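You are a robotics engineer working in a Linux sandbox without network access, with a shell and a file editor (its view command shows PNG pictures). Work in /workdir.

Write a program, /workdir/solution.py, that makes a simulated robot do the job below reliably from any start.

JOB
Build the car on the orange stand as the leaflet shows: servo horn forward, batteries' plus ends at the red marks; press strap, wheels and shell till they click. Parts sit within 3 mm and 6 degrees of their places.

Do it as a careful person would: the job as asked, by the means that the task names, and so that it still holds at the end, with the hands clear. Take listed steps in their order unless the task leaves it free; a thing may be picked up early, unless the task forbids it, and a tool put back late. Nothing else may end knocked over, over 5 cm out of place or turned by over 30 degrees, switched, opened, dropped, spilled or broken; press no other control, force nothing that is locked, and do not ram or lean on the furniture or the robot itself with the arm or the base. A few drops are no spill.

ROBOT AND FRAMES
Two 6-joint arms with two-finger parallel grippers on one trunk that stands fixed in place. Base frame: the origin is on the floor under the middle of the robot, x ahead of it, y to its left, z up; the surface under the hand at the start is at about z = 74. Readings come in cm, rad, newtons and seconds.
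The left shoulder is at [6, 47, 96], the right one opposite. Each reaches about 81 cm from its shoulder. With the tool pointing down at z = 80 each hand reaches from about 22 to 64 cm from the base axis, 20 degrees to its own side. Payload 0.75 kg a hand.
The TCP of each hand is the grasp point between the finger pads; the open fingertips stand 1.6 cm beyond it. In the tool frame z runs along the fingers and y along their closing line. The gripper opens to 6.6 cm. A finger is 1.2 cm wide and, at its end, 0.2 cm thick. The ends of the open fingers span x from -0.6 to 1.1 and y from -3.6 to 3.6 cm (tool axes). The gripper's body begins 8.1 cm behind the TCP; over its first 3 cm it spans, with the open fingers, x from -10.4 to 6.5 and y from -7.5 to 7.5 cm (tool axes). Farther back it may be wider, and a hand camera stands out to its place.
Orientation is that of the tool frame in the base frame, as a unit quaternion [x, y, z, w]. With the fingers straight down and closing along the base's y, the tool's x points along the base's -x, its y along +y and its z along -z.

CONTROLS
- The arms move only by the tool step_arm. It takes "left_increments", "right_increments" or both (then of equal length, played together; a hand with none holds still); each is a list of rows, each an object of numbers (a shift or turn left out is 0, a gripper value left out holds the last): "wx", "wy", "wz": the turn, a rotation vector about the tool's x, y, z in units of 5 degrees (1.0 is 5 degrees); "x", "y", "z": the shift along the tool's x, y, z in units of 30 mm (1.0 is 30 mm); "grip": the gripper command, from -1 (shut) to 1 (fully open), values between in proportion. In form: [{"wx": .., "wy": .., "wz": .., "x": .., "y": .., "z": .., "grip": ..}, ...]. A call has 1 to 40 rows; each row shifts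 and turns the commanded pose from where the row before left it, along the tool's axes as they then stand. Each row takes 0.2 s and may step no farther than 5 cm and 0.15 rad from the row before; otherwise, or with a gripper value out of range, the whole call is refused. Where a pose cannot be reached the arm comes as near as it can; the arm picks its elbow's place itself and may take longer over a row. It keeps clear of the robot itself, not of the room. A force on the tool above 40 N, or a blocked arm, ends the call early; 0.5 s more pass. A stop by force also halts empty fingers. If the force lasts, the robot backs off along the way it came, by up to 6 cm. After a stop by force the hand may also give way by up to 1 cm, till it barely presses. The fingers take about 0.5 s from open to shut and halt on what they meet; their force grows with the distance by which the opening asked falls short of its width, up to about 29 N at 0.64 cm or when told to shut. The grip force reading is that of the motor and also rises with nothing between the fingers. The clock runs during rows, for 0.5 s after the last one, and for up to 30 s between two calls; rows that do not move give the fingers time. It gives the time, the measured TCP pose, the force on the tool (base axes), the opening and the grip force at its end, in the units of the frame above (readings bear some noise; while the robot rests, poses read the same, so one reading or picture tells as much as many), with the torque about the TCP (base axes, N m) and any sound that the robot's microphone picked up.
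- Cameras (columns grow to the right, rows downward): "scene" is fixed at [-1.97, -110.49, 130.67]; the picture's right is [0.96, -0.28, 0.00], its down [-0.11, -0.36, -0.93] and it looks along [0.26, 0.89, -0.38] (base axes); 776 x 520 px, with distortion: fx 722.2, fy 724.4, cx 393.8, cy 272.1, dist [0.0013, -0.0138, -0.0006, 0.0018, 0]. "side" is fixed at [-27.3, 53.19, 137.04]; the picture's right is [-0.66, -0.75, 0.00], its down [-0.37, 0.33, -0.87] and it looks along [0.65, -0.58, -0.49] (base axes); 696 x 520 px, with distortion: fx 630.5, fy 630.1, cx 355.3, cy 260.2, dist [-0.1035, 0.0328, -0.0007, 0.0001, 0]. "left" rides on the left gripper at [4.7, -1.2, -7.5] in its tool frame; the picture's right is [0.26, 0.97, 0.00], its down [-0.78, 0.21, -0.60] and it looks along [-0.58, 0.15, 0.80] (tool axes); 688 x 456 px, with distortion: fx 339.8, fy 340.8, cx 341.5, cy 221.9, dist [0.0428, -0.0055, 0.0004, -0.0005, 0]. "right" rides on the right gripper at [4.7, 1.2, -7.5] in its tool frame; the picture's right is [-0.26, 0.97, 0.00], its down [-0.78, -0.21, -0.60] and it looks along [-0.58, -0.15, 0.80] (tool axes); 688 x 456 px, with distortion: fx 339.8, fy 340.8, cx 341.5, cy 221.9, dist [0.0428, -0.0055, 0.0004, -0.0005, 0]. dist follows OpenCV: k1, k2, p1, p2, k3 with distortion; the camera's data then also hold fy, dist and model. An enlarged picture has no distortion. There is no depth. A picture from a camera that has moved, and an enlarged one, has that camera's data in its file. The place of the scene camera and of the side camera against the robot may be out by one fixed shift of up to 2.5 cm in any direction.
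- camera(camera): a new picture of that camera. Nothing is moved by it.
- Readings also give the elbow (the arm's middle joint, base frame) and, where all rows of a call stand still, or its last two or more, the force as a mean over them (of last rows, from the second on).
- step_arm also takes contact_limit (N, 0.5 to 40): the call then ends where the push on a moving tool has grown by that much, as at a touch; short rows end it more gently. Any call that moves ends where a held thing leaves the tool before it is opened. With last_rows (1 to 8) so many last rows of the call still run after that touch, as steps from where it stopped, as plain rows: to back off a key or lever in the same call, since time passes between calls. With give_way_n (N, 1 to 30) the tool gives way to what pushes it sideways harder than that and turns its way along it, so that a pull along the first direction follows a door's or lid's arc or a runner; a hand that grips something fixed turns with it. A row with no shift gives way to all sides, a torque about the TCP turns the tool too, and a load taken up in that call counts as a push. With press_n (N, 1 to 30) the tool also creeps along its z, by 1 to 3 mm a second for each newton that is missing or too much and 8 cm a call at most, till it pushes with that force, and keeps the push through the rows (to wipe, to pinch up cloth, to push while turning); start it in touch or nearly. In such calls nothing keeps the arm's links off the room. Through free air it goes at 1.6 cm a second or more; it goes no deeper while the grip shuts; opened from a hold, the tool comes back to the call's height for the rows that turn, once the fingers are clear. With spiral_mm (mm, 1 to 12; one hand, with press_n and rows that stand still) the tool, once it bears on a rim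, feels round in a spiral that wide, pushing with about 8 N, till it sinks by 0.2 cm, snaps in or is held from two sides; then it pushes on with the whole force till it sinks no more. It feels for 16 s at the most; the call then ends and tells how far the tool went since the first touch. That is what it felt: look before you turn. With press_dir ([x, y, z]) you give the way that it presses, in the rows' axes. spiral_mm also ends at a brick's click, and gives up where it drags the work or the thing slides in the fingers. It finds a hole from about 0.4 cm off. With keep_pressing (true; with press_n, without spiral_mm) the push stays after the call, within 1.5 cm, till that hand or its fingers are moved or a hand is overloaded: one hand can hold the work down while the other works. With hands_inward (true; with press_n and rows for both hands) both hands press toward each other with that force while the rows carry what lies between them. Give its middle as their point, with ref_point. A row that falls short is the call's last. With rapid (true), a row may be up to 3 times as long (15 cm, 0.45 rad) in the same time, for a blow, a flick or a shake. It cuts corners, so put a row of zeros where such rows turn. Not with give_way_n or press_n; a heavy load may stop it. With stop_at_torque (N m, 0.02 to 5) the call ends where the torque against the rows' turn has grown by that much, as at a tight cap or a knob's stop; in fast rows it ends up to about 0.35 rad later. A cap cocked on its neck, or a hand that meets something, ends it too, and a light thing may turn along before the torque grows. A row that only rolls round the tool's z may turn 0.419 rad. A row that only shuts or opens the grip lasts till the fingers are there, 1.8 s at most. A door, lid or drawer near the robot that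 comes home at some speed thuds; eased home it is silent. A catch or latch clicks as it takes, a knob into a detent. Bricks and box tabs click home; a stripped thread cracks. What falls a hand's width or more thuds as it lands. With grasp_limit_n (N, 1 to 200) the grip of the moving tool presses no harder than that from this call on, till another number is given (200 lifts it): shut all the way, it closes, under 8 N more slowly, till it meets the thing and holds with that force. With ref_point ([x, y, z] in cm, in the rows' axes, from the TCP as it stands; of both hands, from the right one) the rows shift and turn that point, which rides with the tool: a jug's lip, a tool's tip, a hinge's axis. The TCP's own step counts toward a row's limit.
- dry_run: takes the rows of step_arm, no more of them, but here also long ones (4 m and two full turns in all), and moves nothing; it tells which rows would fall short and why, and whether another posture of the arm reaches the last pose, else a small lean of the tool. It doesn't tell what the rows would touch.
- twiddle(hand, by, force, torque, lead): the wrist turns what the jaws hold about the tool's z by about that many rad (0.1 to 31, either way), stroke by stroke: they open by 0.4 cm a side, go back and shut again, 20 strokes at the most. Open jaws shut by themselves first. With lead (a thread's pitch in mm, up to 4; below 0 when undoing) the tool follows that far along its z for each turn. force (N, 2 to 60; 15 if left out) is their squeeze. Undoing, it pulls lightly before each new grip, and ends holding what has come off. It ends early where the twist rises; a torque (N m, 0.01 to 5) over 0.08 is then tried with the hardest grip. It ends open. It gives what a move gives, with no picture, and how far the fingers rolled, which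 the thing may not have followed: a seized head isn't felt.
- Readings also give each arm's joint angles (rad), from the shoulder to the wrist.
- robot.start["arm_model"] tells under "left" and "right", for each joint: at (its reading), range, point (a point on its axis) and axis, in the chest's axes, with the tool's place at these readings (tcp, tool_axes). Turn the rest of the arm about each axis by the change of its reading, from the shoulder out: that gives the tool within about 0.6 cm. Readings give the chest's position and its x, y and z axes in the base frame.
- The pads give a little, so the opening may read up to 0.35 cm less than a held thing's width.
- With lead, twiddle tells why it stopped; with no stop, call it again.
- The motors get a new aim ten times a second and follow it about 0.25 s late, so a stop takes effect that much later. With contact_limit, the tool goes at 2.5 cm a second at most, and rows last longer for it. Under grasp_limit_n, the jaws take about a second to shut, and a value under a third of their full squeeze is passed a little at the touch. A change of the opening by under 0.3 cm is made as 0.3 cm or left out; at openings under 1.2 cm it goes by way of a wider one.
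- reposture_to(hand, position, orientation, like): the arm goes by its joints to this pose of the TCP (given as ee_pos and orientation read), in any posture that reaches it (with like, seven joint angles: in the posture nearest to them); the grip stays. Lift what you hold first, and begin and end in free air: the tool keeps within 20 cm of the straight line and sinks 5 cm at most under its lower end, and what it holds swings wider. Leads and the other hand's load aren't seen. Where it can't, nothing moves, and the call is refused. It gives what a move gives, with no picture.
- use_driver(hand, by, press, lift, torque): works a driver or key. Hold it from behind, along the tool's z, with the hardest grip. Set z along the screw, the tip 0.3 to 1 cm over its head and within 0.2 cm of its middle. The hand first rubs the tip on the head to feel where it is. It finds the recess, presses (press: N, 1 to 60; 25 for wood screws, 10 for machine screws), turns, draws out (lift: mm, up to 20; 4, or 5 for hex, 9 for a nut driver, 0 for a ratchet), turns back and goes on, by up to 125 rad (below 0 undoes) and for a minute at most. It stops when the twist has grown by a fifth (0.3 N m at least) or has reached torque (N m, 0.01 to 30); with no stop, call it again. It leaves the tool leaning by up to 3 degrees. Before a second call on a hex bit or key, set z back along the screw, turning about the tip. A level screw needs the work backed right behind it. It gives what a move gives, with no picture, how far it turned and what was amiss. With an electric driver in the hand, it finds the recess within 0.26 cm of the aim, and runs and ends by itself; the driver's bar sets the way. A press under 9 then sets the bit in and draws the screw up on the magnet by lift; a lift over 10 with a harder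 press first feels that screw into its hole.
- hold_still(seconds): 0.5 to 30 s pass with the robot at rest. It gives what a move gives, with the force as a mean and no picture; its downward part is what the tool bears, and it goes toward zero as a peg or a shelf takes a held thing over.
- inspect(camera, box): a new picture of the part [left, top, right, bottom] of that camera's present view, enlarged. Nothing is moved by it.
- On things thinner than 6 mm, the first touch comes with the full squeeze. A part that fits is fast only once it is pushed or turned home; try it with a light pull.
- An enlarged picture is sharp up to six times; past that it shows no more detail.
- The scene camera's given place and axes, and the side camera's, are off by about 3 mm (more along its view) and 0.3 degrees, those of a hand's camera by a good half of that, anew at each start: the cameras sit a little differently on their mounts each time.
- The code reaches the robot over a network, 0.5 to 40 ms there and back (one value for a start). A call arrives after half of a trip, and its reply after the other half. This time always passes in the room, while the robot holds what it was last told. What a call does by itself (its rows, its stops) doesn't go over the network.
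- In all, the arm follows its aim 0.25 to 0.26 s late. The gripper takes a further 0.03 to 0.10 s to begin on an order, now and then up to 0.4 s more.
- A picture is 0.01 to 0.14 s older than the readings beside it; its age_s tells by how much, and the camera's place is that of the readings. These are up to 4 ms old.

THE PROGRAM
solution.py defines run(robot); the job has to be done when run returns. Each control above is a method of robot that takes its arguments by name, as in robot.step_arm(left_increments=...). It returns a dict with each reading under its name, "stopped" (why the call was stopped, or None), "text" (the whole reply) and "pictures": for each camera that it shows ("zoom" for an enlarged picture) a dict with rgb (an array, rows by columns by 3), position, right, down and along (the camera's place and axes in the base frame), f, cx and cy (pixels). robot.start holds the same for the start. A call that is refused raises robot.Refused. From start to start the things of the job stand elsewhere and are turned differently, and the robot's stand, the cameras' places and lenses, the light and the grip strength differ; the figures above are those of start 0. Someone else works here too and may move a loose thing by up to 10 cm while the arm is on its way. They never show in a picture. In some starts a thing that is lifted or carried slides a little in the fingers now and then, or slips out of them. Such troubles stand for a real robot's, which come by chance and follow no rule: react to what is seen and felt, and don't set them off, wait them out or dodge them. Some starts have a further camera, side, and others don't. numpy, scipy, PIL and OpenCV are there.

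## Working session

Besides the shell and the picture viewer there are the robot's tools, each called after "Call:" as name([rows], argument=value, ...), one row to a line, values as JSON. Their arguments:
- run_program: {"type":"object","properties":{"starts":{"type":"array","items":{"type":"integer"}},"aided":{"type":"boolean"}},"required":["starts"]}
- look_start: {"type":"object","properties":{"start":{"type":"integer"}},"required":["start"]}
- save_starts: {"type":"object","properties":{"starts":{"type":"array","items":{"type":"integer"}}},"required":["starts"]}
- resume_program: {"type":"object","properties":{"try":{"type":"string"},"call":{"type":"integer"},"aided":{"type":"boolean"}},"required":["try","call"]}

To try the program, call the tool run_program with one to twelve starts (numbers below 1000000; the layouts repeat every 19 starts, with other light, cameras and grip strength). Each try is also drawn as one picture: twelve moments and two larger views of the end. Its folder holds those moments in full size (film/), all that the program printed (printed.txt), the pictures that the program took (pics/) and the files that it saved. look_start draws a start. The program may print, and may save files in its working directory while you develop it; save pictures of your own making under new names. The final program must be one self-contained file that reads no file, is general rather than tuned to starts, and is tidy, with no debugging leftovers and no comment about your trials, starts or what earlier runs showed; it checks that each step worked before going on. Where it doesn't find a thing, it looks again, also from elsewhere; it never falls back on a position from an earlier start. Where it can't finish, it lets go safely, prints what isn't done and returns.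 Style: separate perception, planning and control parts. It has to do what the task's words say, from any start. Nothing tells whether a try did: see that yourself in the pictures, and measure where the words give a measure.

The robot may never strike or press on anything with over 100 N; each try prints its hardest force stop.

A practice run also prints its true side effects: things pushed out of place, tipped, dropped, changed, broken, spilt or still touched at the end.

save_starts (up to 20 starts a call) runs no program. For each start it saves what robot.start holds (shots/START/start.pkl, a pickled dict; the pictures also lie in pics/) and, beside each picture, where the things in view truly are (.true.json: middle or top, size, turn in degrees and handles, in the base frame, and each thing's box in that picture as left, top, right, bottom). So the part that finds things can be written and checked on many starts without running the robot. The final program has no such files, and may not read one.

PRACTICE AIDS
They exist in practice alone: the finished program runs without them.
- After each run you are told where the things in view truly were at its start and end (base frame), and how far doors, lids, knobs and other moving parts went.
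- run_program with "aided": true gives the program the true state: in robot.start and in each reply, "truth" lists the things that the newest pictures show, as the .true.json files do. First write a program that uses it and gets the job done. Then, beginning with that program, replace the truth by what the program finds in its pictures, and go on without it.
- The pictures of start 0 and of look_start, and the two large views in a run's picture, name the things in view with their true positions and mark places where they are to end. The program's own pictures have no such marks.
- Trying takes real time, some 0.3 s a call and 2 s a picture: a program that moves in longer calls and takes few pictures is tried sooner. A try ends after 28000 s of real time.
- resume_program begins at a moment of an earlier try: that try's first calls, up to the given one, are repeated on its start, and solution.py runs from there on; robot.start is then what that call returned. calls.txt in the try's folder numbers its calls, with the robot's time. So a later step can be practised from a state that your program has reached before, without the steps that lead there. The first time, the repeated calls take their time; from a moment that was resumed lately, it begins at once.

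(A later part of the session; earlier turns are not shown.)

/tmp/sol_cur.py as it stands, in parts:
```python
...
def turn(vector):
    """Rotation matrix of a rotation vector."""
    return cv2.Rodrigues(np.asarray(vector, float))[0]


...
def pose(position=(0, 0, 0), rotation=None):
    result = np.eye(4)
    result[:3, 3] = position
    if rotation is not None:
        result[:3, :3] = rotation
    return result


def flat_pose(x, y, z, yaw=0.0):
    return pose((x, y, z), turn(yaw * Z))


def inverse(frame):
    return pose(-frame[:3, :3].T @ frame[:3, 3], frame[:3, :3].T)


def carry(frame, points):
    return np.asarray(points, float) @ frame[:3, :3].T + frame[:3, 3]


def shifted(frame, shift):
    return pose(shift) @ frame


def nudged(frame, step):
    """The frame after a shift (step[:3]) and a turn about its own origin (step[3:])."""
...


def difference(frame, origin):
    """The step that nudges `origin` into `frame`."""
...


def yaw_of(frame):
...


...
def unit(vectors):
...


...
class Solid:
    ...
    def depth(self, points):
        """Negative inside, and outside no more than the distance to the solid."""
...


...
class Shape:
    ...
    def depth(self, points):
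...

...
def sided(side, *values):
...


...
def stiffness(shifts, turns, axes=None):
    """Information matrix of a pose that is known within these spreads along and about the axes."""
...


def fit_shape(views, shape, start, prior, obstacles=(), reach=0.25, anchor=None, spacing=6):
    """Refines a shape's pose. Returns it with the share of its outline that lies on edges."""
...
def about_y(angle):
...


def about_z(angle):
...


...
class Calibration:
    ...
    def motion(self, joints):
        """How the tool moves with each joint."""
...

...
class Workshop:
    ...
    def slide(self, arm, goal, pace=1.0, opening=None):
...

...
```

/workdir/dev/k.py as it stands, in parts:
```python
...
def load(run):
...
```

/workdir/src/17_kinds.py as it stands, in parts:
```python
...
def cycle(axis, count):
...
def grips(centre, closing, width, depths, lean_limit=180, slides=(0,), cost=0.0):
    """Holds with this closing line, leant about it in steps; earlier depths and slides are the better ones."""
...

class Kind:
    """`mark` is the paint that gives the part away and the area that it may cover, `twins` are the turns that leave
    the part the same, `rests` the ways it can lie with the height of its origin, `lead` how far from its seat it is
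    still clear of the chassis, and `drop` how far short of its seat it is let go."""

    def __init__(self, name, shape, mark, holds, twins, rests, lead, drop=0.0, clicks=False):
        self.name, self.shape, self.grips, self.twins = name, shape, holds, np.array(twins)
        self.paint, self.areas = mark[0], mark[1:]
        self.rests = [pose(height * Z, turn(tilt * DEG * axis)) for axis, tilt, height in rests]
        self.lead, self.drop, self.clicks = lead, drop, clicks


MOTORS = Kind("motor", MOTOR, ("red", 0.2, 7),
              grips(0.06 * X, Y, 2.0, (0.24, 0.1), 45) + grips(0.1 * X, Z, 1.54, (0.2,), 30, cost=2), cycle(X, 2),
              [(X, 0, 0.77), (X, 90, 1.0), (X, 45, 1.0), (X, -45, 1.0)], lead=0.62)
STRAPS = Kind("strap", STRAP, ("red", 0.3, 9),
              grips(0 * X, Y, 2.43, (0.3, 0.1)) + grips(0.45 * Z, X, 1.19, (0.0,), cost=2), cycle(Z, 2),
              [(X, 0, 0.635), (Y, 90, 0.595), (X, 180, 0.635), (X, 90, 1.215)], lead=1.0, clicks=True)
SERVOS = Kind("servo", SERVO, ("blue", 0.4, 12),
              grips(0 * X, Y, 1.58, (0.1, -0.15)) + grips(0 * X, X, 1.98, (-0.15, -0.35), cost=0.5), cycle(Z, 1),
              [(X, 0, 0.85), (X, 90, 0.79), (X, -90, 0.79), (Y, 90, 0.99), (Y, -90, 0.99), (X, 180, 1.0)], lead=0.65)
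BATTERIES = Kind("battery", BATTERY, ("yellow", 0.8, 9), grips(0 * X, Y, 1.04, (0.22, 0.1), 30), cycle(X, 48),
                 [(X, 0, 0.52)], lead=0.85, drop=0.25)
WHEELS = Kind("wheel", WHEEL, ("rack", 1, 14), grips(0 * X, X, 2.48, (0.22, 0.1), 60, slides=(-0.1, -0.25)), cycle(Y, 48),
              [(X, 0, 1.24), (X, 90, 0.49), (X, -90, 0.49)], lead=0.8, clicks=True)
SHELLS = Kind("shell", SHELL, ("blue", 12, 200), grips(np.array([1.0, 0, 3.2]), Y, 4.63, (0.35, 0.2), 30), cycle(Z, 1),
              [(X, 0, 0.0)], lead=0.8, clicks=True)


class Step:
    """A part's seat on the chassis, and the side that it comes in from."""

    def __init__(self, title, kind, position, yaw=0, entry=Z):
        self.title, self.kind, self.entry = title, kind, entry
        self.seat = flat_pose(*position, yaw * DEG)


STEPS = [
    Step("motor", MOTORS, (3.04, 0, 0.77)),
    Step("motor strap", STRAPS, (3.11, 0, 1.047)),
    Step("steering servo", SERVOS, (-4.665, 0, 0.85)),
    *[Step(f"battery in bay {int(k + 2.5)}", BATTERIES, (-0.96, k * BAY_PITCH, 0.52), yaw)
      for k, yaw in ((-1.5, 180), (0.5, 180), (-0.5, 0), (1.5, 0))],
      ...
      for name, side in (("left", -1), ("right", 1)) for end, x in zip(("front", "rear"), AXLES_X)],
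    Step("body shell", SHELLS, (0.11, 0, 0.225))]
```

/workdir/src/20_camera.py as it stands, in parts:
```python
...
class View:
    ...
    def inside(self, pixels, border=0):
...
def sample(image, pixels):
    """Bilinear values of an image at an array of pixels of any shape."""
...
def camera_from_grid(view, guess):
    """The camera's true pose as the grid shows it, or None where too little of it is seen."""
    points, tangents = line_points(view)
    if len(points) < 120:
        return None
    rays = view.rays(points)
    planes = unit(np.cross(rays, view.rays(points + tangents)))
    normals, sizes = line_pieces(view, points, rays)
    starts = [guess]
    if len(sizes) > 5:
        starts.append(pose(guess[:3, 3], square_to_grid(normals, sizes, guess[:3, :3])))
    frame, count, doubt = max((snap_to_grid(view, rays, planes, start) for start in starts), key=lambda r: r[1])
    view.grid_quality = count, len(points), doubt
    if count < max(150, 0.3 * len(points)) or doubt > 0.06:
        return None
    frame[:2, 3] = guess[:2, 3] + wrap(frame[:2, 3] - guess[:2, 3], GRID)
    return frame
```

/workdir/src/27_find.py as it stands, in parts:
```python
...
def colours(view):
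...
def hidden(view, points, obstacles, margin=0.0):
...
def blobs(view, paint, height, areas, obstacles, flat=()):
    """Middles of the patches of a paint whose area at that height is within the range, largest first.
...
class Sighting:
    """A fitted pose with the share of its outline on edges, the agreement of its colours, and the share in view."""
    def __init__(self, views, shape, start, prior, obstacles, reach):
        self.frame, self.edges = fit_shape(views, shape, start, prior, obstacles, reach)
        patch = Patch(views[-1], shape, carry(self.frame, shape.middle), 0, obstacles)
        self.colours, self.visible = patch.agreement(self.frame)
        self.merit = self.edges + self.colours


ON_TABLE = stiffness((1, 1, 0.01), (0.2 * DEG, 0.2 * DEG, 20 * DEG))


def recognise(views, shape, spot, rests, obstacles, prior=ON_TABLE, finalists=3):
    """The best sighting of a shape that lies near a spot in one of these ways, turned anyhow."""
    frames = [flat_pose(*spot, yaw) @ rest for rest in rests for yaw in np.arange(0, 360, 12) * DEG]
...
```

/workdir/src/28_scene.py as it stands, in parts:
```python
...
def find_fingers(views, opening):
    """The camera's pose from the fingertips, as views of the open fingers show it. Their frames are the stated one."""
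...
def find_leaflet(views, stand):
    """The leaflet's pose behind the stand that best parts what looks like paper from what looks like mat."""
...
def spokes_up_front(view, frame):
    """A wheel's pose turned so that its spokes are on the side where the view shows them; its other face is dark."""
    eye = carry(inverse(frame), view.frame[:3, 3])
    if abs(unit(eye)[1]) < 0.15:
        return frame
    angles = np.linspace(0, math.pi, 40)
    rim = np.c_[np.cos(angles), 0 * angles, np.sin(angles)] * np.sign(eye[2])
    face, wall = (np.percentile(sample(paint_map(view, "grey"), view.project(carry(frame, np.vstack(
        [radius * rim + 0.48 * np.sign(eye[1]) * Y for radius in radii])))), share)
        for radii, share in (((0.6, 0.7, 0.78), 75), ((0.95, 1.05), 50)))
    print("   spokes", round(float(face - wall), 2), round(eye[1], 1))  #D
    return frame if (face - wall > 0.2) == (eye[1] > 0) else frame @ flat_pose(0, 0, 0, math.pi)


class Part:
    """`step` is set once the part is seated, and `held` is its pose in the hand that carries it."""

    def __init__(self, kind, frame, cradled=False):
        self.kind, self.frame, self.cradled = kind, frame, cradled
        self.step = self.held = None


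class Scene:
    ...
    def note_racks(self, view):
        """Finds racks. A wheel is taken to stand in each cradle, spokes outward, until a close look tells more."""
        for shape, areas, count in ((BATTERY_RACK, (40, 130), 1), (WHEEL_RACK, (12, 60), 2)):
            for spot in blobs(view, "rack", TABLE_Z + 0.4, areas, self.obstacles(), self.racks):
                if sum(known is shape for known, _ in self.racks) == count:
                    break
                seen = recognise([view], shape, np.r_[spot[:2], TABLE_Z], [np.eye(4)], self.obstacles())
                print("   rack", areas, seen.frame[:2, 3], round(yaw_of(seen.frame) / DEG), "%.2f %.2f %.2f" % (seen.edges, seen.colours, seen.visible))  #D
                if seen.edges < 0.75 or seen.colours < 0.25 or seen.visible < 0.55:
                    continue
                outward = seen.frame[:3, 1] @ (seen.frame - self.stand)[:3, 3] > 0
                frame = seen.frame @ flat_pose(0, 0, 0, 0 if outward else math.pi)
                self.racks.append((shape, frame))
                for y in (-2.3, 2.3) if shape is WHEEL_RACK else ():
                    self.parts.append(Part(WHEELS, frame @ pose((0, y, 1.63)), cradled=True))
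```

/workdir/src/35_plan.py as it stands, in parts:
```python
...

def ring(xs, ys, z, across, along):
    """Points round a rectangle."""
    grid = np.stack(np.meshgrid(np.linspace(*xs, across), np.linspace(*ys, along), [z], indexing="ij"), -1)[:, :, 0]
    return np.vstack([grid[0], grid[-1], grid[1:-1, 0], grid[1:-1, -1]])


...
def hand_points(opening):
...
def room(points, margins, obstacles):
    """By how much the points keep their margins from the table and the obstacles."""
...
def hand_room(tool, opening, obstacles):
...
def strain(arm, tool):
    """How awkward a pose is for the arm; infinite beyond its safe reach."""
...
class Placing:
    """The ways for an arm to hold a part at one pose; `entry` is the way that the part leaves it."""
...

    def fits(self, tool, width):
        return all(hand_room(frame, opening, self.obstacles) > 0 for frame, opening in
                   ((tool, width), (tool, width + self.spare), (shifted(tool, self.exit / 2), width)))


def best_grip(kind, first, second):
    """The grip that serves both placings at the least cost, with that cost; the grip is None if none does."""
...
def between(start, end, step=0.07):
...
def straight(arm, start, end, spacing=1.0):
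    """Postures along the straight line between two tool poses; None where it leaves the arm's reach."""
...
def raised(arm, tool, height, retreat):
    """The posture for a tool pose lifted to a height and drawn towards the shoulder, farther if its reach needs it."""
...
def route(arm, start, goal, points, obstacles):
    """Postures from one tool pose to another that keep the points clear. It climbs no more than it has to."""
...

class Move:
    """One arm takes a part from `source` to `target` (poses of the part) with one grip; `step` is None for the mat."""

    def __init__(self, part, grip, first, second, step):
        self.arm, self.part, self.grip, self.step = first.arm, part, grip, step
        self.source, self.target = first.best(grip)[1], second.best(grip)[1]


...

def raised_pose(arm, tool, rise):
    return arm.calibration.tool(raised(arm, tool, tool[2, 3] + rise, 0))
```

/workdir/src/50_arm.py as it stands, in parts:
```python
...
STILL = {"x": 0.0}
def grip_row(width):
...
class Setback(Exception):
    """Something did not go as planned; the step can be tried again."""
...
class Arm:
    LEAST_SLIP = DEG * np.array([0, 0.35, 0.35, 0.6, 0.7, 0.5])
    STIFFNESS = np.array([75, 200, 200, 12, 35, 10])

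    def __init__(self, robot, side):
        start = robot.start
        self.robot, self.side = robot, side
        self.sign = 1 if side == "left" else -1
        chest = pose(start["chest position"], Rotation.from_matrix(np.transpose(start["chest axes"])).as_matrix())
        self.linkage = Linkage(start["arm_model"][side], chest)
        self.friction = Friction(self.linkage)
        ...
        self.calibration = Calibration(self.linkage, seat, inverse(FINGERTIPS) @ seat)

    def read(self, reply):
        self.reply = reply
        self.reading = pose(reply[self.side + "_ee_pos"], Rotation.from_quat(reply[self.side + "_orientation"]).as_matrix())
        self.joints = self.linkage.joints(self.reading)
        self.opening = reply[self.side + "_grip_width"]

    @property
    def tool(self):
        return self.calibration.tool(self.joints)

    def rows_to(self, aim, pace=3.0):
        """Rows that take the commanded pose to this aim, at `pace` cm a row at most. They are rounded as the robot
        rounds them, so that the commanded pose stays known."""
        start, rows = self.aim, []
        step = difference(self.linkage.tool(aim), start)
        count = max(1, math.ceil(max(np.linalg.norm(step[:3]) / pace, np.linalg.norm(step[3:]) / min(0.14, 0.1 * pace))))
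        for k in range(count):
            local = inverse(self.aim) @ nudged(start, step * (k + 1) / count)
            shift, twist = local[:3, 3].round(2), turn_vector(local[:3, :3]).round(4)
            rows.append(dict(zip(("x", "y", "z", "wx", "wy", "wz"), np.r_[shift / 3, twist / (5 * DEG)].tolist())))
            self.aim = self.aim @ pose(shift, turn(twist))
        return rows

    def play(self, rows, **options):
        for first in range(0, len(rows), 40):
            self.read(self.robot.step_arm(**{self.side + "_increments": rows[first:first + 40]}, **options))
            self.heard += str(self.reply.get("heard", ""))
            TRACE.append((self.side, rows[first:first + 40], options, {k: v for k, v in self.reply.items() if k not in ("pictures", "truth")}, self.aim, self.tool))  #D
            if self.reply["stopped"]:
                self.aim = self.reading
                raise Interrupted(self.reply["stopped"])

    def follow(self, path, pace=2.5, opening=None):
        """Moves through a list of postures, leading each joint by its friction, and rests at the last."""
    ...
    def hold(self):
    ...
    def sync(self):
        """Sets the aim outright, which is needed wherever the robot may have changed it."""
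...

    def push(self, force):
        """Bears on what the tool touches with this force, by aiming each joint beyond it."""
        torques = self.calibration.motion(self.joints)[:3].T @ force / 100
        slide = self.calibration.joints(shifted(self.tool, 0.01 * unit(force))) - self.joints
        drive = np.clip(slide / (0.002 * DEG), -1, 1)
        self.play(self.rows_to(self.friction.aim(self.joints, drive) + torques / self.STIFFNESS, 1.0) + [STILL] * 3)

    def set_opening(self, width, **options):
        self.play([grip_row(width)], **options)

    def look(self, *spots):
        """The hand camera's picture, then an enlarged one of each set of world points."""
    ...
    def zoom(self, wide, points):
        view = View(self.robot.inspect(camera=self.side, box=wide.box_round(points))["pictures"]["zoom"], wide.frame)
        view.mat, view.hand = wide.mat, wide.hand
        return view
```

View /workdir/start0/pics/000_scene.png

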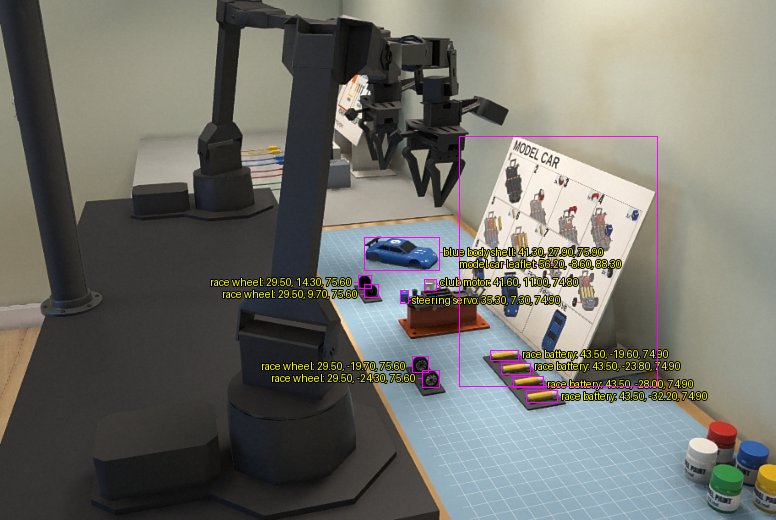

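```bash
cd /workdir; cp -r src dev/src_ctx4
cat > src/10_const.py <<'EOF'
TABLE_Z = 74.0
GRID = 2.0
MAT_COLOUR = np.array([150, 180, 195], np.float32)
REACHABLE = np.array([(18, -55), (72, 55)])
FULL_OPENING = 6.6
TRACE, KEEP, LOG = [], [], []  #D
def note(*a): LOG.append(" ".join("%.2f" % v if isinstance(v, float) else str(v) for v in a))  #D


EOF
python - <<'EOF'
import re
p='src/17_kinds.py';s=open(p).read()
a=s.index('class Kind:');b=s.index('class Step:')
s=s[:a]+'''class Kind:
    """A kind of part.

    mark: the paint that gives it away, and the least and most area that this covers
    twins: the turns that leave it the same
    rests: the ways it can lie, upright first, each with the height of its origin
    lead: how far from its seat it is still clear of the chassis
    mouth: how near its seat it gets only if it has found the way in
    drop: how far above its seat it is let go
    heel: the end that goes in first and is then eased against its stop
    """

    def __init__(self, name, shape, mark, holds, twins, rests, lead, mouth, drop=0.0, heel=0 * X, clicks=False):
        self.name, self.shape, self.grips, self.twins = name, shape, holds, np.array(twins)
        self.paint, self.areas = mark[0], mark[1:]
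        self.rests = [pose(height * Z, turn(tilt * DEG * axis)) for axis, tilt, height in rests]
        self.lead, self.mouth, self.drop, self.heel, self.clicks = lead, mouth, drop, heel, clicks

    def twin_near(self, frame, other):
        twins = frame @ self.twins
        return twins[(twins[:, :3, :3] * other[:3, :3]).sum((1, 2)).argmax()]

    def tilt(self, frame):
        """How far the part is from upright."""
        return math.acos(np.clip((frame @ self.twins)[:, 2, 2].max(), -1, 1))


MOTORS = Kind("motor", MOTOR, ("red", 0.2, 7),
              grips(0.06 * X, Y, 2.0, (0.24, 0.1), 45) + grips(0.33 * X, X, 3.41, (0.25,), 90, cost=3), cycle(X, 2),
              [(X, 0, 0.77), (X, 90, 1.0), (X, 45, 1.0), (X, -45, 1.0)], lead=0.62, mouth=0.13)
STRAPS = Kind("strap", STRAP, ("red", 0.3, 9),
              grips(0 * X, Y, 2.43, (0.3, 0.1)) + grips(0.45 * Z, X, 1.19, (0.0,), cost=2), cycle(Z, 2),
              [(X, 0, 0.635), (Y, 90, 0.595), (X, 90, 1.215), (X, 180, 0.635)], lead=1.0, mouth=0.4, clicks=True)
SERVOS = Kind("servo", SERVO, ("blue", 0.4, 12),
              grips(0 * X, Y, 1.58, (0.1, -0.15)) + grips(0 * X, X, 1.98, (-0.15, -0.35), cost=0.5), cycle(Z, 1),
              [(X, 0, 0.85), (X, 90, 0.79), (X, -90, 0.79), (Y, 90, 0.99), (Y, -90, 0.99), (X, 180, 1.0)], lead=0.65, mouth=0.2)
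BATTERIES = Kind("battery", BATTERY, ("yellow", 0.8, 9), grips(0 * X, Y, 1.04, (0.22, 0.1), 30), cycle(X, 48),
                 [(X, 0, 0.52)], lead=0.85, mouth=0.25, drop=0.25, heel=-X)
WHEELS = Kind("wheel", WHEEL, ("rack", 1, 14), grips(0 * X, X, 2.48, (0.22, 0.1), 60, slides=(-0.1, -0.25)), cycle(Y, 48),
              [(X, 0, 1.24), (X, 90, 0.49), (X, -90, 0.49)], lead=0.8, mouth=0.3, clicks=True)
SHELLS = Kind("shell", SHELL, ("blue", 12, 200), grips(np.array([1.0, 0, 3.2]), Y, 4.63, (0.35, 0.2), 30), cycle(Z, 1),
              [(X, 0, 0.0)], lead=1.1, mouth=0.6, clicks=True)
KINDS = SHELLS, STRAPS, SERVOS, MOTORS, BATTERIES, WHEELS


'''+s[b:]
s=s.replace('Step("body shell", SHELLS, (0.11, 0, 0.225))','Step("body shell", SHELLS, (0, 0, 0))').replace('(3.11, 0, 1.047)','(3.11, 0, 1.1)')
open(p,'w').write(s)

p='src/20_camera.py';s=open(p).read()
s=s.replace("    view.grid_quality = count, len(points), doubt\n","    view.grid_quality = count, len(points), doubt  #D\n")
open(p,'w').write(s)

p='src/27_find.py';s=open(p).read()
s=s.replace('''        self.merit = self.edges + self.colours

''','''        self.merit = self.edges + self.colours

    def beats(self, edges, colours, visible):
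        return self.edges > edges and self.colours > colours and self.visible > visible

    def __str__(self): return "%s yaw %d up %.2f  %.2f %.2f %.2f" % (self.frame[:3, 3], yaw_of(self.frame) / DEG, self.frame[2, 2], self.edges, self.colours, self.visible)  #D

''')
open(p,'w').write(s)

p='src/28_scene.py';s=open(p).read()
s=s.replace('    print("   spokes", round(float(face - wall), 2), round(eye[1], 1))  #D\n','    note("   spokes", float(face - wall), eye[1])  #D\n')
s=s[:s.index('class Part:')]+'''def refit(view, shape, frame, prior, obstacles, steps):
    """The best sighting of a shape near a pose. If it is not right there, the pose is nudged by each step in turn."""
    best = Sighting([view], shape, frame, prior, obstacles, 0.3)
    for step in steps if best.edges < 0.7 else ():
        best = max(best, Sighting([view], shape, nudged(frame, step), prior, obstacles, 0.3), key=lambda seen: seen.merit)
    return best


def find_held(view, part, tool):
    """Sights a part between the fingers, where it can slide and swivel but not move along their closing line."""
    axes = tool[:3, :3]
    prior = stiffness((0.2, 0.04, 0.1), np.array([1, 8, 1.5]) * DEG, axes)
    steps = [np.r_[axes @ (x, 0, z), swivel * DEG * axes[:, 1]]
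             for x, z, swivel in itertools.product((-0.4, 0, 0.4), (0, 0.35), (-15, 0, 15))]
    return refit(view, part.kind.shape, tool @ part.held, prior, [], steps)


class Part:
    """`propped` tells that it does not simply lie flat, `held` is its pose in the hand, `step` is set once it is seated."""

    def __init__(self, kind, frame, propped=False):
        self.kind, self.frame, self.propped = kind, frame, propped
        self.step = self.held = None

    @property
    def middle(self):
        return carry(self.frame, self.kind.shape.middle)


class Scene:
    CELL = 0.5

    def __init__(self):
        self.stand = None
        self.fixtures = [(PLINTH, np.eye(4))]
        self.racks = []
        self.parts = []
        axes = [np.arange(low, high, self.CELL) for low, high in REACHABLE.T]
        self.cells = np.stack(np.meshgrid(*axes, [TABLE_Z], indexing="ij"), -1)[:, :, 0]
        self.bare = np.zeros(self.cells.shape[:2], bool)

    def shapes(self, *without):
        return [(part.kind.shape, part.frame) for part in self.parts if part not in without]

    def obstacles(self, *without):
        stand = [] if self.stand is None else [(STAND, self.stand)]
        return stand + self.fixtures + self.racks + self.shapes(*without)

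    def loose(self, kind):
        return [part for part in self.parts if part.kind is kind and part.step is None]

    def missing(self, kind):
        return sum(step.kind is kind for step in STEPS) - sum(part.kind is kind for part in self.parts)

    def on_chassis(self, spot):
        local = carry(inverse(self.stand), spot)
        return abs(local[0]) < 7.5 and abs(local[1]) < 4 and local[2] > -1

    def floor(self, spot):
        """The point under a spot on which a part would lie."""
        for height, supports in ((0.53, [(STAND, self.stand)]), (0.4, self.racks)):
            if any(shape.depth(carry(inverse(frame), (*spot[:2], TABLE_Z + 0.2))) < 0 for shape, frame in supports):
                return np.r_[spot[:2], TABLE_Z + height]
        return np.r_[spot[:2], TABLE_Z]

    def is_bare(self, points, part):
        """Whether the mat has been seen under all these points, and nothing but the part is known to be near."""
        cells = np.round((points[:, :2] - REACHABLE[0]) / self.CELL).astype(int)
        if (cells < 0).any() or (cells >= self.bare.shape).any() or not self.bare[tuple(cells.T)].all():
            return False
        points = np.c_[points[:, :2], np.full(len(points), TABLE_Z + 0.3)]
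        return all(shape.bounds.depth(carry(inverse(frame), points)).min() > -0.05 + (shape is not LEAFLET) * 0.0
                   and shape.depth(carry(inverse(frame), points)).min() > 0.3 for shape, frame in self.obstacles(part))

    def note_mat(self, view):
        local = carry(inverse(view.frame), self.cells)
        pixels = view.pixels(local)
        self.bare |= (local[..., 2] > 1) & view.inside(pixels, 4) & (sample(cv2.blur(colours(view)["mat"], (5, 5)), pixels) > 0.4)

    def note_racks(self, view):
        """Finds racks. A wheel is taken to stand in each cradle, spokes outward, until a close look tells more."""
        cells = blobs(view, "yellow", TABLE_Z + 1, BATTERIES.areas, self.obstacles())
        for shape, areas, count, least in ((BATTERY_RACK, (40, 130), 1, 0.25), (WHEEL_RACK, (12, 60), 2, 0.7)):
            spots = blobs(view, "rack", TABLE_Z + 0.4, areas, self.obstacles(), self.racks)
            for spot in spots + ([np.median(cells, axis=0)] if shape is BATTERY_RACK and len(cells) > 2 else []):
                if sum(known is shape for known, _ in self.racks) == count:
                    break
                seen = recognise([view], shape, np.r_[spot[:2], TABLE_Z], [np.eye(4)], self.obstacles())
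                note("   rack", areas, seen)  #D
                if seen.beats(0.85, least, 0.5):
                    outward = seen.frame[:3, 1] @ (seen.frame - self.stand)[:3, 3] > 0
                    frame = seen.frame @ flat_pose(0, 0, 0, 0 if outward else math.pi)
                    self.racks.append((shape, frame))
                    if shape is WHEEL_RACK:
                        self.parts += [Part(WHEELS, frame @ pose((0, y, 1.63)), propped=True) for y in (-2.3, 2.3)]

    def note_stand(self, views):
        """The stand's pose by one arm's present views, which cancels the error in that camera's place."""
        prior = stiffness((0.15, 0.15, 0.03), np.array([0.05, 0.05, 0.3]) * DEG)
        frame, score = fit_shape(views, STAND, self.stand, prior, self.shapes(), 0.15)
        note("  stand", difference(frame, self.stand)[:3], yaw_of(frame) / DEG, score)  #D
        if score < 0.5:
            return self.stand
        self.stand = nudged(self.stand, 0.4 * difference(frame, self.stand))
        for part in self.parts:
            if part.step is not None:
                part.frame = self.stand @ part.step.seat
        return frame

    def spots(self, view, kind):
        """Places in a view where a part of this kind may be that is not known yet."""
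        height = TABLE_Z + max(0.9, kind.shape.middle[2] + kind.rests[0][2, 3])
        return blobs(view, kind.paint, height, kind.areas, self.obstacles(), self.racks if kind is WHEELS else [])

    def identify(self, view, kind, spot, known=None):
        """The part that an enlarged view shows at a spot, or None. `known` is the one that was there before."""
        obstacles, floor, sightings = self.obstacles(known), self.floor(spot), []
        if known is not None and known.propped:
            prior = stiffness((0.1, 0.1, 0.03), 1.5 * DEG)
            sightings.append(Sighting([view], kind.shape, known.frame, prior, obstacles, 0.2))
        for rests, finalists in ((kind.rests[:1], 3), (kind.rests[1:], 5)):
            if rests and not any(seen.merit > 1.3 for seen in sightings):
                sightings.append(recognise([view], kind.shape, floor, rests, obstacles, finalists=finalists))
        seen = max(sightings, key=lambda seen: seen.merit)
        note("   see", kind.name, seen)  #D
        KEEP.append(("identify", kind.name, view, seen.frame, spot))  #D
        if not seen.beats(0.55, 0.3, 0.55):
            return None
        frame = spokes_up_front(view, seen.frame) if kind is WHEELS else seen.frame
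        return Part(kind, frame, known is not None and known.propped and seen is sightings[0])

    def find_near(self, view, part, frame):
        """Sights a part that may sit askew near a pose on the chassis."""
        steps = [np.r_[shift, 0, 0, 0] for shift in 0.4 * np.array([Z, Z + X, Z - X, Z + Y, Z - Y, 2 * Z])]
        return refit(view, part.kind.shape, frame, stiffness(0.2, 5 * DEG), self.obstacles(part), steps)


'''
s=s.replace('''        return all(shape.bounds.depth(carry(inverse(frame), points)).min() > -0.05 + (shape is not LEAFLET) * 0.0
                   and shape.depth(carry(inverse(frame), points)).min() > 0.3 for shape, frame in self.obstacles(part))
''','''        return all(shape.depth(carry(inverse(frame), points)).min() > 0 for shape, frame in self.obstacles(part))
''')
open(p,'w').write(s)

p='src/35_plan.py';s=open(p).read()
s=s.replace('''def ring(xs''','''SNUG = 0.3
RELAY_COST = 2.5


def ring(xs''',1)
s=s[:s.index('class Move:')]+'''def raised_pose(arm, tool, rise):
    joints = raised(arm, tool, tool[2, 3] + rise, 0)
    return shifted(tool, rise * Z) if joints is None else arm.calibration.tool(joints)


def widest_opening(tool, grip, obstacles):
    """An opening at which the fingers are well clear both of the part and of what is round it."""
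    spares = (spare for spare in (1.8, 1.3, 0.9, 0.6) if hand_room(tool, grip.width + spare + 0.2, obstacles) > 0)
    return min(FULL_OPENING, grip.width + next(spares, SNUG))


def pointing_down(position, yaw=0.0, lean=0.0):
    return pose(position, about_z(yaw) @ about_y(math.pi - lean))


def vantage(arm, spot, obstacles):
    """A tool pose from which the camera sees the spot ahead of the fingers; None if the arm has none."""
    mount = arm.calibration.mount
    sight = mount[:3, :3] @ unit((0, -0.4, 1))
    options = []
    for distance, lean, yaw in itertools.product((28, 32, 24), (0, 12, 24, 36, 48), (0, -25, -50, 25)):
        tool = pointing_down(spot, arm.sign * yaw * DEG, lean * DEG) @ pose(-mount[:3, 3] - distance * sight)
        options.append((strain(arm, tool) + abs(yaw) / 25 + abs(distance - 28) / 4, tool))
    for cost, tool in sorted(options, key=lambda option: option[0]):
        if cost < np.inf and tool[2, 3] > TABLE_Z + 12 and room(carry(tool, hand_points(FULL_OPENING)), 3.0, obstacles) > 0:
            return tool
    return None


class Move:
    """One arm takes a part from `source` to `target` (poses of the part) with one grip; `step` is None for the mat."""

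    def __init__(self, part, first, second, step=None, surcharge=0.0):
        cost, self.grip = best_grip(part.kind, first, second)
        self.arm, self.part, self.step, self.cost = first.arm, part, step, cost + surcharge
        self.mishaps = 0
        if self.grip is not None:
            self.source, self.target = first.best(self.grip)[1], second.best(self.grip)[1]


def lying(arm, part, scene, frame=None):
    frame = part.frame if frame is None else frame
    return Placing(arm, part.kind, frame, scene.obstacles(part), SNUG if scene.on_chassis(frame[:3, 3]) else 0.8)


def stopovers(scene, part, rest, arms):
    """Poses at which the part can lie on the bare mat, the handiest for these arms first."""
    corners = carry(rest, part.kind.shape.corners)
    low, high = corners.min(0) - 1.5, corners.max(0) + 1.5
    footprint = np.array([(x, y, 0) for x in np.linspace(low[0], high[0], 15) for y in np.linspace(low[1], high[1], 9)])
    spots = scene.cells[::4, ::4][scene.bare[::4, ::4]]
    stretch = sum(np.maximum(np.linalg.norm((spots - arm.linkage.root[:3, 3])[:, :2], axis=1) - 46, 0) ** 2 for arm in arms)
    stretch += 0.02 * np.linalg.norm(spots - part.middle, axis=1) ** 2
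    for spot in spots[np.argsort(stretch)]:
        for yaw in np.arange(0, 360, 30) * DEG:
            if scene.is_bare(carry(flat_pose(*spot, yaw), footprint), part):
                yield flat_pose(*spot, yaw) @ rest


def plan_relay(scene, part, source, seat):
    """The best move to the mat from where the seat can be reached or, failing that, the part is more nearly upright."""
    kind, best = part.kind, None
    for rest in kind.rests:
        headway = 50 + kind.tilt(rest) if kind.tilt(rest) < kind.tilt(part.frame) - 0.3 else np.inf
        for count, frame in enumerate(itertools.islice(stopovers(scene, part, rest, (source.arm, seat.arm)), 240)):
            if best is not None and count >= 72:
                break
            onward = RELAY_COST + min(best_grip(kind, lying(seat.arm, part, scene, frame), seat)[0], headway)
            if onward < (np.inf if best is None else best.cost):
                move = Move(part, source, lying(source.arm, part, scene, frame), surcharge=onward)
                if move.cost < (np.inf if best is None else best.cost):
                    best = move
        if best is not None or kind.tilt(part.frame) < 0.3:
            break
    return best


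def plan_move(scene, step, arms, active):
    """The next move for a step: to the seat if one grip serves well, otherwise to a better place on the mat."""
    kind = step.kind
    strays = [part for part in scene.loose(kind) if scene.on_chassis(part.middle)][:1]
    seat, entry = shifted(scene.stand @ step.seat, kind.drop * Z), scene.stand[:3, :3] @ step.entry
    seats = {arm: Placing(arm, kind, seat, scene.obstacles(*strays), SNUG, entry, kind.lead) for arm in arms}
    sources = [(part, lying(arm, part, scene)) for arm in arms for part in strays or scene.loose(kind)]
    moves = [Move(part, source, seats[source.arm], step, 0.5 * (source.arm is not active)) for part, source in sources]
    if moves and min(move.cost for move in moves) > RELAY_COST + 2:
        part, source = min(sources, key=lambda pair: pair[1].ease())
        moves.append(plan_relay(scene, part, source, min(seats.values(), key=Placing.ease)))
    return min((move for move in moves if move is not None and move.cost < np.inf), key=lambda move: move.cost, default=None)


'''
s=s.replace('''    def fits(self, tool, width):''','''    def ease(self):
        """The least cost of any grip."""
        return min(grip.cost + self.best(grip)[0] for grip in self.kind.grips)

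    def fits(self, tool, width):''')
open(p,'w').write(s)

p='src/50_arm.py';s=open(p).read()
s=s.replace("STIFFNESS = np.array([75, 200, 200, 12, 35, 10])","STIFFNESS = np.array([180, 270, 250, 55, 70, 30])")
a=s.index('    def push(self');b=s.index('    def set_opening')
s=s[:a]+'''    def push(self, force):
        """Bears on what the tool touches with this force, by aiming each joint beyond it."""
        levers = self.calibration.motion(self.joints)[:3].T
        drive = np.clip(1.3 * levers @ unit(force) / np.maximum(np.linalg.norm(levers, axis=1), 3), -1, 1) ** 3
        aim = self.friction.aim(self.joints, drive) + levers @ force / 100 / self.STIFFNESS
        self.play(self.rows_to(aim, 1.0) + [STILL] * 3)

'''+s[b:]
s=s.replace('''    def set_opening(self, width, **options):
        self.play([grip_row(width)], **options)
''','''    def slide(self, goal, opening=None):
        path = straight(self, self.tool, goal)
        if path is None:
            raise Setback("the hand cannot reach")
        self.follow(path, 1.0, opening)

    def set_opening(self, width):
        self.play([grip_row(width)])

    def holds(self, grip):
        return -0.45 < self.opening - grip.width < 0.3
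''')
s=s.replace("def play(self, rows, **options):","def play(self, rows):").replace("rows[first:first + 40]}, **options))","rows[first:first + 40]}))").replace("rows[first:first + 40], options, {k","rows[first:first + 40], {}, {k")
s=s.replace('''        view.mat, view.hand = wide.mat, wide.hand
        return view
''','''        view.mat, view.hand = wide.mat, wide.hand
        return view


class Approach:
    """Strokes towards a tool pose from the side `back`. Each allows for how far the free ones before it missed."""

    def __init__(self, arm, goal, back):
        self.arm, self.goal, self.back = arm, goal, back
        self.misses = []

    @property
    def error(self):
        return difference(self.arm.tool, self.goal)[:3]

    def stroke(self, start, end, aside=0.0):
        """Strokes between two distances from the goal, and returns how far it missed its aim."""
        offset = aside + sum(self.misses) / (len(self.misses) + 0.5)
        self.arm.stroke(shifted(self.goal, start * self.back + offset), 1.0)
        return self.arm.stroke(shifted(self.goal, end * self.back + offset))

    def rehearse(self, end):
        miss = self.stroke(end + 1.1, end)
        if np.abs(miss).max() < 0.5:
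            self.misses.append(miss)

    def settle(self, tolerance):
        """Goes all the way, again and again until it ends within the tolerance (in the tool's axes)."""
        self.rehearse(1.2)
        for _ in range(7):
            self.rehearse(0.0)
            note("    settle", self.error @ self.goal[:3, :3])  #D
            if (np.abs(self.error @ self.goal[:3, :3]) < tolerance).all():
                break
        self.arm.hold()
''')
open(p,'w').write(s)
EOF
cat > src/60_job.py <<'EOF'
class Hands:
    """Both arms. One works while the other is parked."""

    def __init__(self, robot, scene):
        self.arms = self.right, self.left = Arm(robot, "right"), Arm(robot, "left")
        self.scene = scene
        self.active = None

    def use(self, arm):
        if self.active is not arm:
            if self.active is not None:
                self.park()
                arm.read(self.active.reply)
            self.active = arm
            arm.sync()

    def park(self):
        self.travel(self.active, pointing_down((30, self.active.sign * 46, TABLE_Z + 23)))

    def travel(self, arm, goal, load=None, opening=None):
        """Goes to a tool pose round everything known; `load` is the part in the hand."""
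        self.use(arm)
        points = hand_points(max(arm.opening, opening or 0))
        if load is not None:
            points = np.vstack([points, carry(load.held, load.kind.shape.corners[::3])])
        path = route(arm, arm.tool, goal, points, self.scene.obstacles(load))
        if path is None:
            raise Setback("there is no clear way for the hand")
        arm.follow(path, opening=opening)

    def look_at(self, arm, spot):
        """A view of the spot from some way off; None if the arm cannot get one."""
        tool = vantage(arm, np.asarray(spot, float), self.scene.obstacles())
        if tool is None:
            return None
        self.travel(arm, tool, opening=FULL_OPENING)
        return arm.look()[0]


# ======================================================================================
# Control: looking about
# ======================================================================================

class Scout:
    """Takes the hand cameras to where they can fill in the scene."""
    ROUND = (-4, 14), (4, 30), (-4, -16), (3, -12), (-12, -4), (-12, 22), (8, 14), (8, 40), (-4, -32), (-10, 38), (10, -30)
    NEARBY = (0, 0), (-4, 7), (-4, -7), (7, 0)

    def __init__(self, hands):
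        self.hands, self.scene = hands, hands.scene

    def survey(self):
        hands, scene = self.hands, self.scene
        for arm in hands.arms:
            arm.sync()
        for arm in hands.arms:
            arm.look()
            arm.follow(between(arm.joints, arm.calibration.joints(pointing_down((33, arm.sign * 34, TABLE_Z + 24)))))
            self.measure_fingers(arm)
        hands.active = hands.left
        views = self.find_stand(hands.right) + self.find_stand(hands.left)
        scene.fixtures.append((LEAFLET, find_leaflet(views, scene.stand)))
        note("leaflet", (inverse(scene.stand) @ scene.fixtures[-1][1])[:2, 3], yaw_of(scene.fixtures[-1][1]) / DEG)  #D
        for view in views[::-1]:
            scene.note_mat(view)
            scene.note_racks(view)
        self.search(KINDS)

    @staticmethod
    def measure_fingers(arm):
        tips = [carry(arm.tool, list(itertools.product((-1.4, 1.1), sided(side, 3, 4.2), (-1.8, 0.4)))) for side in (-1, 1)]
        zooms = arm.look(*tips)[1:]
        for view in zooms:
            view.frame, view.hand = arm.calibration.mount, []
        mount, score = find_fingers(zooms, arm.opening)
        note("fingers", arm.side, difference(mount, arm.calibration.mount)[:3], score)  #D
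        if score > 0.5:
            arm.calibration.mount = mount

    def find_stand(self, arm):
        """Finds the stand or, if the other arm has, makes this arm's count of the grid's squares agree with it."""
        views, scene = [], self.scene
        spot = None if scene.stand is None else scene.stand[:3, 3]
        for y in (-16, -29, -4, 8, 21):
            if spot is None:
                self.hands.travel(arm, pointing_down((34, y, TABLE_Z + 24), lean=8 * DEG))
                views += arm.look()
                spot = next(iter(blobs(views[-1], "orange", TABLE_Z + 0.5, (6, 200), [])), None)
        for ahead, aside in ((-2, 5), (-2, 12), (-5, 0), (1, 8), (-5, 16)) if spot is not None else ():
            scene.fixtures.append((LEAFLET_ZONE, pose((*spot[:2], TABLE_Z))))
            wide = self.hands.look_at(arm, (spot[0] + ahead, spot[1] + arm.sign * aside, TABLE_Z + 3))
            scene.fixtures.pop()
            spots = [] if wide is None else blobs(wide, "orange", TABLE_Z + 0.5, (3, 200), [])
            if not spots:
                continue
            views.append(wide)
            spot = np.mean([other for other in spots if np.linalg.norm(other - spots[0]) < 12], axis=0)
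            rough = recognise([wide], STAND, np.r_[spot[:2], TABLE_Z], [pose(CHASSIS_HEIGHT * Z)], [], finalists=4).frame
            prior = stiffness((1, 1, 0.03), np.array([0.1, 0.1, 3]) * DEG)
            seen = Sighting([arm.zoom(wide, carry(rough, STAND.corners))], STAND, rough, prior, [], 0.2)
            note("stand", arm.side, seen)  #D
            if seen.beats(0.55, 0.5, 0.5):
                scene.stand = seen.frame if scene.stand is None else scene.stand
                shift = GRID * np.round((scene.stand - seen.frame)[:3, 3] / GRID)
                arm.calibration.origin += shift
                for view in views:
                    view.frame = shifted(view.frame, shift)
                    view.hand = [(shape, shifted(frame, shift)) for shape, frame in view.hand]
                return views
        raise Setback("the stand is not to be seen")

    def identify(self, arm, wide, kind, spot, known=None):
        middle = spot if known is not None else self.scene.floor(spot) + Z
        reach = 1.5 * kind.shape.radius * np.array([1, 1, 0.5])
        return self.scene.identify(arm.zoom(wide, middle + reach * np.vstack([np.eye(3), -np.eye(3)])), kind, spot, known)

    def notice(self, arm, wide, kinds):
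        """Adds to the scene the parts of these kinds that a view shows."""
        scene = self.scene
        scene.note_mat(wide)
        scene.note_racks(wide)
        for kind in kinds:
            ready = kind not in (BATTERIES, WHEELS) or scene.has_racks(kind)
            for spot in scene.spots(wide, kind)[:6] if ready and scene.missing(kind) else ():
                if scene.missing(kind) and not hidden(wide, spot[None], scene.shapes(), 0.3)[0]:
                    scene.parts += filter(None, [self.identify(arm, wide, kind, spot)])

    def search(self, kinds, hint=None):
        """Looks from place to place, first round the hint, until all parts of these kinds are found."""
        hands, scene = self.hands, self.scene
        places = [] if hint is None else [(np.r_[hint[:2] + offset, TABLE_Z], hands.active) for offset in self.NEARBY]
        for place in self.ROUND:
            spot = carry(scene.stand, (*place, -CHASSIS_HEIGHT))
            places.append((spot, hands.left if spot[1] > -3 else hands.right))
        for spot, arm in places:
            if not any(scene.missing(kind) for kind in kinds):
                return
            wide = hands.look_at(arm, spot)
            note(" search", [kind.name for kind in kinds if scene.missing(kind)], spot[:2], arm.side, wide is not None)  #D
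            if wide is not None:
                KEEP.append(("search", "motor", wide, pose(spot)))  #D
                self.notice(arm, wide, kinds)

    def check_source(self, move):
        """Looks at the part from just above it. True if it lies about where the move expects it."""
        part = move.part
        found = self.identify(move.arm, move.arm.look()[0], part.kind, part.middle, part)
        if found is None:
            return None
        part.frame, part.propped = found.frame, found.propped
        source = part.kind.twin_near(part.frame, move.source)
        change, move.source = difference(source, move.source), source
        return np.linalg.norm(change[:3]) < 1.0 and np.linalg.norm(change[3:]) < 12 * DEG

    @staticmethod
    def check_hold(arm, part):
        """Measures how the part lies in the hand, and returns the views."""
        wide = arm.look()[0]
        tool = wide.frame @ inverse(arm.calibration.mount)
        zoom = arm.zoom(wide, carry(tool @ part.held, 1.5 * part.kind.shape.corners))
        seen = find_held(zoom, part, tool)
        KEEP.append(("hold", part.kind.name, zoom, seen.frame, tool @ part.held))  #D
        change = difference(inverse(tool) @ seen.frame, part.held); note("  hold", change[:3], change[3:] / DEG, seen.edges, seen.colours, seen.visible)  #D
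        if seen.edges < 0.5:
            raise Setback(f"the {part.kind.name} is not to be seen in the hand")
        part.held, part.frame = inverse(tool) @ seen.frame, seen.frame
        return [wide, zoom]

    def check_seat(self, arm, part, step, wide):
        """Whether a part sits in its seat; None if it is not to be seen there."""
        scene = self.scene
        zoom = arm.zoom(wide, carry(part.frame, 1.5 * part.kind.shape.corners))
        stand = scene.note_stand([wide, zoom])
        seat = part.kind.twin_near(stand @ step.seat, part.frame)
        seen = scene.find_near(zoom, part, seat)
        error = difference(seen.frame, seat)
        KEEP.append(("seat", part.kind.name, zoom, seen.frame))  #D
        note("  seated", error[:3], error[3:] / DEG, seen.edges, seen.colours, seen.visible)  #D
        if not seen.beats(0.55, 0.3, 0.3):
            return None
        part.frame = seen.frame
        return np.linalg.norm(error[:3]) < 0.2 and np.linalg.norm(error[3:]) < 3.8 * DEG


# ======================================================================================
# Control: the job
# ======================================================================================

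class Lost(Setback):
    """A part is not where it was thought to be."""

    def __init__(self, part):
        super().__init__(f"the {part.kind.name} is not where it was")
        self.part = part


class Builder:
    ATTEMPTS = 12
    PUSHES = 8, 11, 14, 17, 20, 24, 28
    FEELERS = 0.08 * np.array([(0, 0), (0, 0), (1, 0), (-1, 0), (0, 1), (0, -1)])

    def __init__(self, robot):
        self.scene = Scene()
        self.hands = Hands(robot, self.scene)
        self.scout = Scout(self.hands)
        self.move = None

    def undone(self):
        return [step for step in STEPS if not any(part.step is step for part in self.scene.parts)]

    def build(self):
        self.scout.survey()
        for step in STEPS[:-1]:
            self.complete(step)
        self.review()
        for step in self.undone():
            self.complete(step)

    def complete(self, step):
        trouble = "it would not sit right"
        for _ in range(self.ATTEMPTS):
            try:
                self.advance(step)
            except Setback as setback:
                note("!!", type(setback).__name__, setback)  #D
                trouble = setback
                self.recover(setback)
            if step not in self.undone():
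                return
        raise Setback(f"{step.title}: {trouble}")

    def advance(self, step):
        """Makes one move towards a step, or goes on with the one that is under way."""
        if self.move is None:
            self.scout.search([step.kind] * (not self.scene.loose(step.kind)))
            move = plan_move(self.scene, step, self.hands.arms, self.hands.active)
            if move is None:
                self.scene.parts = [part for part in self.scene.parts if part not in self.scene.loose(step.kind) or part.propped]
                raise Setback(f"no {step.kind.name} can be reached")
            note("##", step.title, move.arm.side, move.step is not None, "from", move.source[:3, 3], "to", move.target[:3, 3], "cost", move.cost, "call", len(TRACE))  #D
            self.pick(move)
        if self.move.step is None:
            self.set_down(self.move)
        else:
            self.fit(self.move)

    def recover(self, setback):
        """Gets the hand free after a setback. A part that is gone is sought; one that gives trouble twice goes back."""
        arm, move = self.hands.active, self.move
        arm.sync()
        lost = setback.part if isinstance(setback, Lost) else None
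        if move is not None and arm.holds(move.grip):
            move.mishaps += 1
            if move.mishaps > 1:
                move.target, move.step = move.source, None
        elif move is not None:
            lost, self.move = move.part, None
            lost.frame, lost.held = arm.tool @ lost.held, None
        arm.slide(raised_pose(arm, arm.tool, 2.5))
        if lost is not None:
            self.scene.parts.remove(lost)
            self.scout.search([lost.kind], lost.middle)

    # ---- taking a part and putting it down

    def pick(self, move):
        arm, part, grip = move.arm, move.part, move.grip
        self.hands.travel(arm, move.source @ grip.frame @ pose(-3.5 * Z), opening=FULL_OPENING)
        there = self.scout.check_source(move)
        if there is None:
            raise Lost(part)
        if not there:
            raise Setback(f"the {part.kind.name} has moved")
        tool = move.source @ grip.frame
        opening = widest_opening(tool, grip, self.scene.obstacles(part))
        arm.slide(tool @ pose(-2.3 * Z), opening)
        Approach(arm, tool, -tool[:3, 2]).settle((0.15, min(0.15, (opening - grip.width) / 3), 0.1))
        arm.set_opening(0)
        note("  grasp", arm.opening, grip.width, "from", opening, arm.reply[arm.side + "_gripper_force"])  #D
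        if not arm.holds(grip):
            arm.set_opening(opening)
            raise Setback(f"the fingers missed the {part.kind.name}")
        offset = difference(inverse(arm.tool) @ move.source, inverse(grip.frame)) * (1, 0, 1, 0, 1, 0)
        part.held, self.move = nudged(inverse(grip.frame), offset), move
        arm.slide(raised_pose(arm, arm.tool, 2.2))

    def let_go(self, move):
        arm, part = move.arm, move.part
        part.frame, part.held, self.move = arm.tool @ part.held, None, None
        arm.set_opening(widest_opening(arm.tool, move.grip, self.scene.obstacles(part)))
        arm.slide(raised_pose(arm, arm.tool, 3.0))
        arm.set_opening(FULL_OPENING)

    def set_down(self, move):
        arm, part = move.arm, move.part
        self.hands.travel(arm, raised_pose(arm, move.target @ inverse(part.held), 2.3), part)
        self.scout.check_hold(arm, part)
        Approach(arm, move.target @ inverse(part.held), Z).settle(0.2)
        part.propped = part.propped and move.target is move.source
        self.let_go(move)

    # ---- fitting a part

    def fit(self, move):
        arm, part, step, kind = move.arm, move.part, move.step, move.part.kind
        entry = self.scene.stand[:3, :3] @ step.entry
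        hover = shifted(move.target @ inverse(part.held), (kind.lead + 0.45) * entry)
        self.hands.travel(arm, raised_pose(arm, hover, 1.5), part)
        for _ in range(3):
            arm.slide(shifted(move.target @ inverse(part.held), (kind.lead + 0.45) * entry))
            stand = self.scene.note_stand(self.scout.check_hold(arm, part))
            move.target = kind.twin_near(shifted(stand @ step.seat, kind.drop * Z), move.target)
            goal = move.target @ inverse(part.held)
            note("  room", hand_room(goal, move.grip.width, self.scene.obstacles(part)))  #D
            if hand_room(goal, move.grip.width, self.scene.obstacles(part)) < -0.2:
                break
            if self.insert(move, Approach(arm, goal, entry)):
                self.let_go(move)
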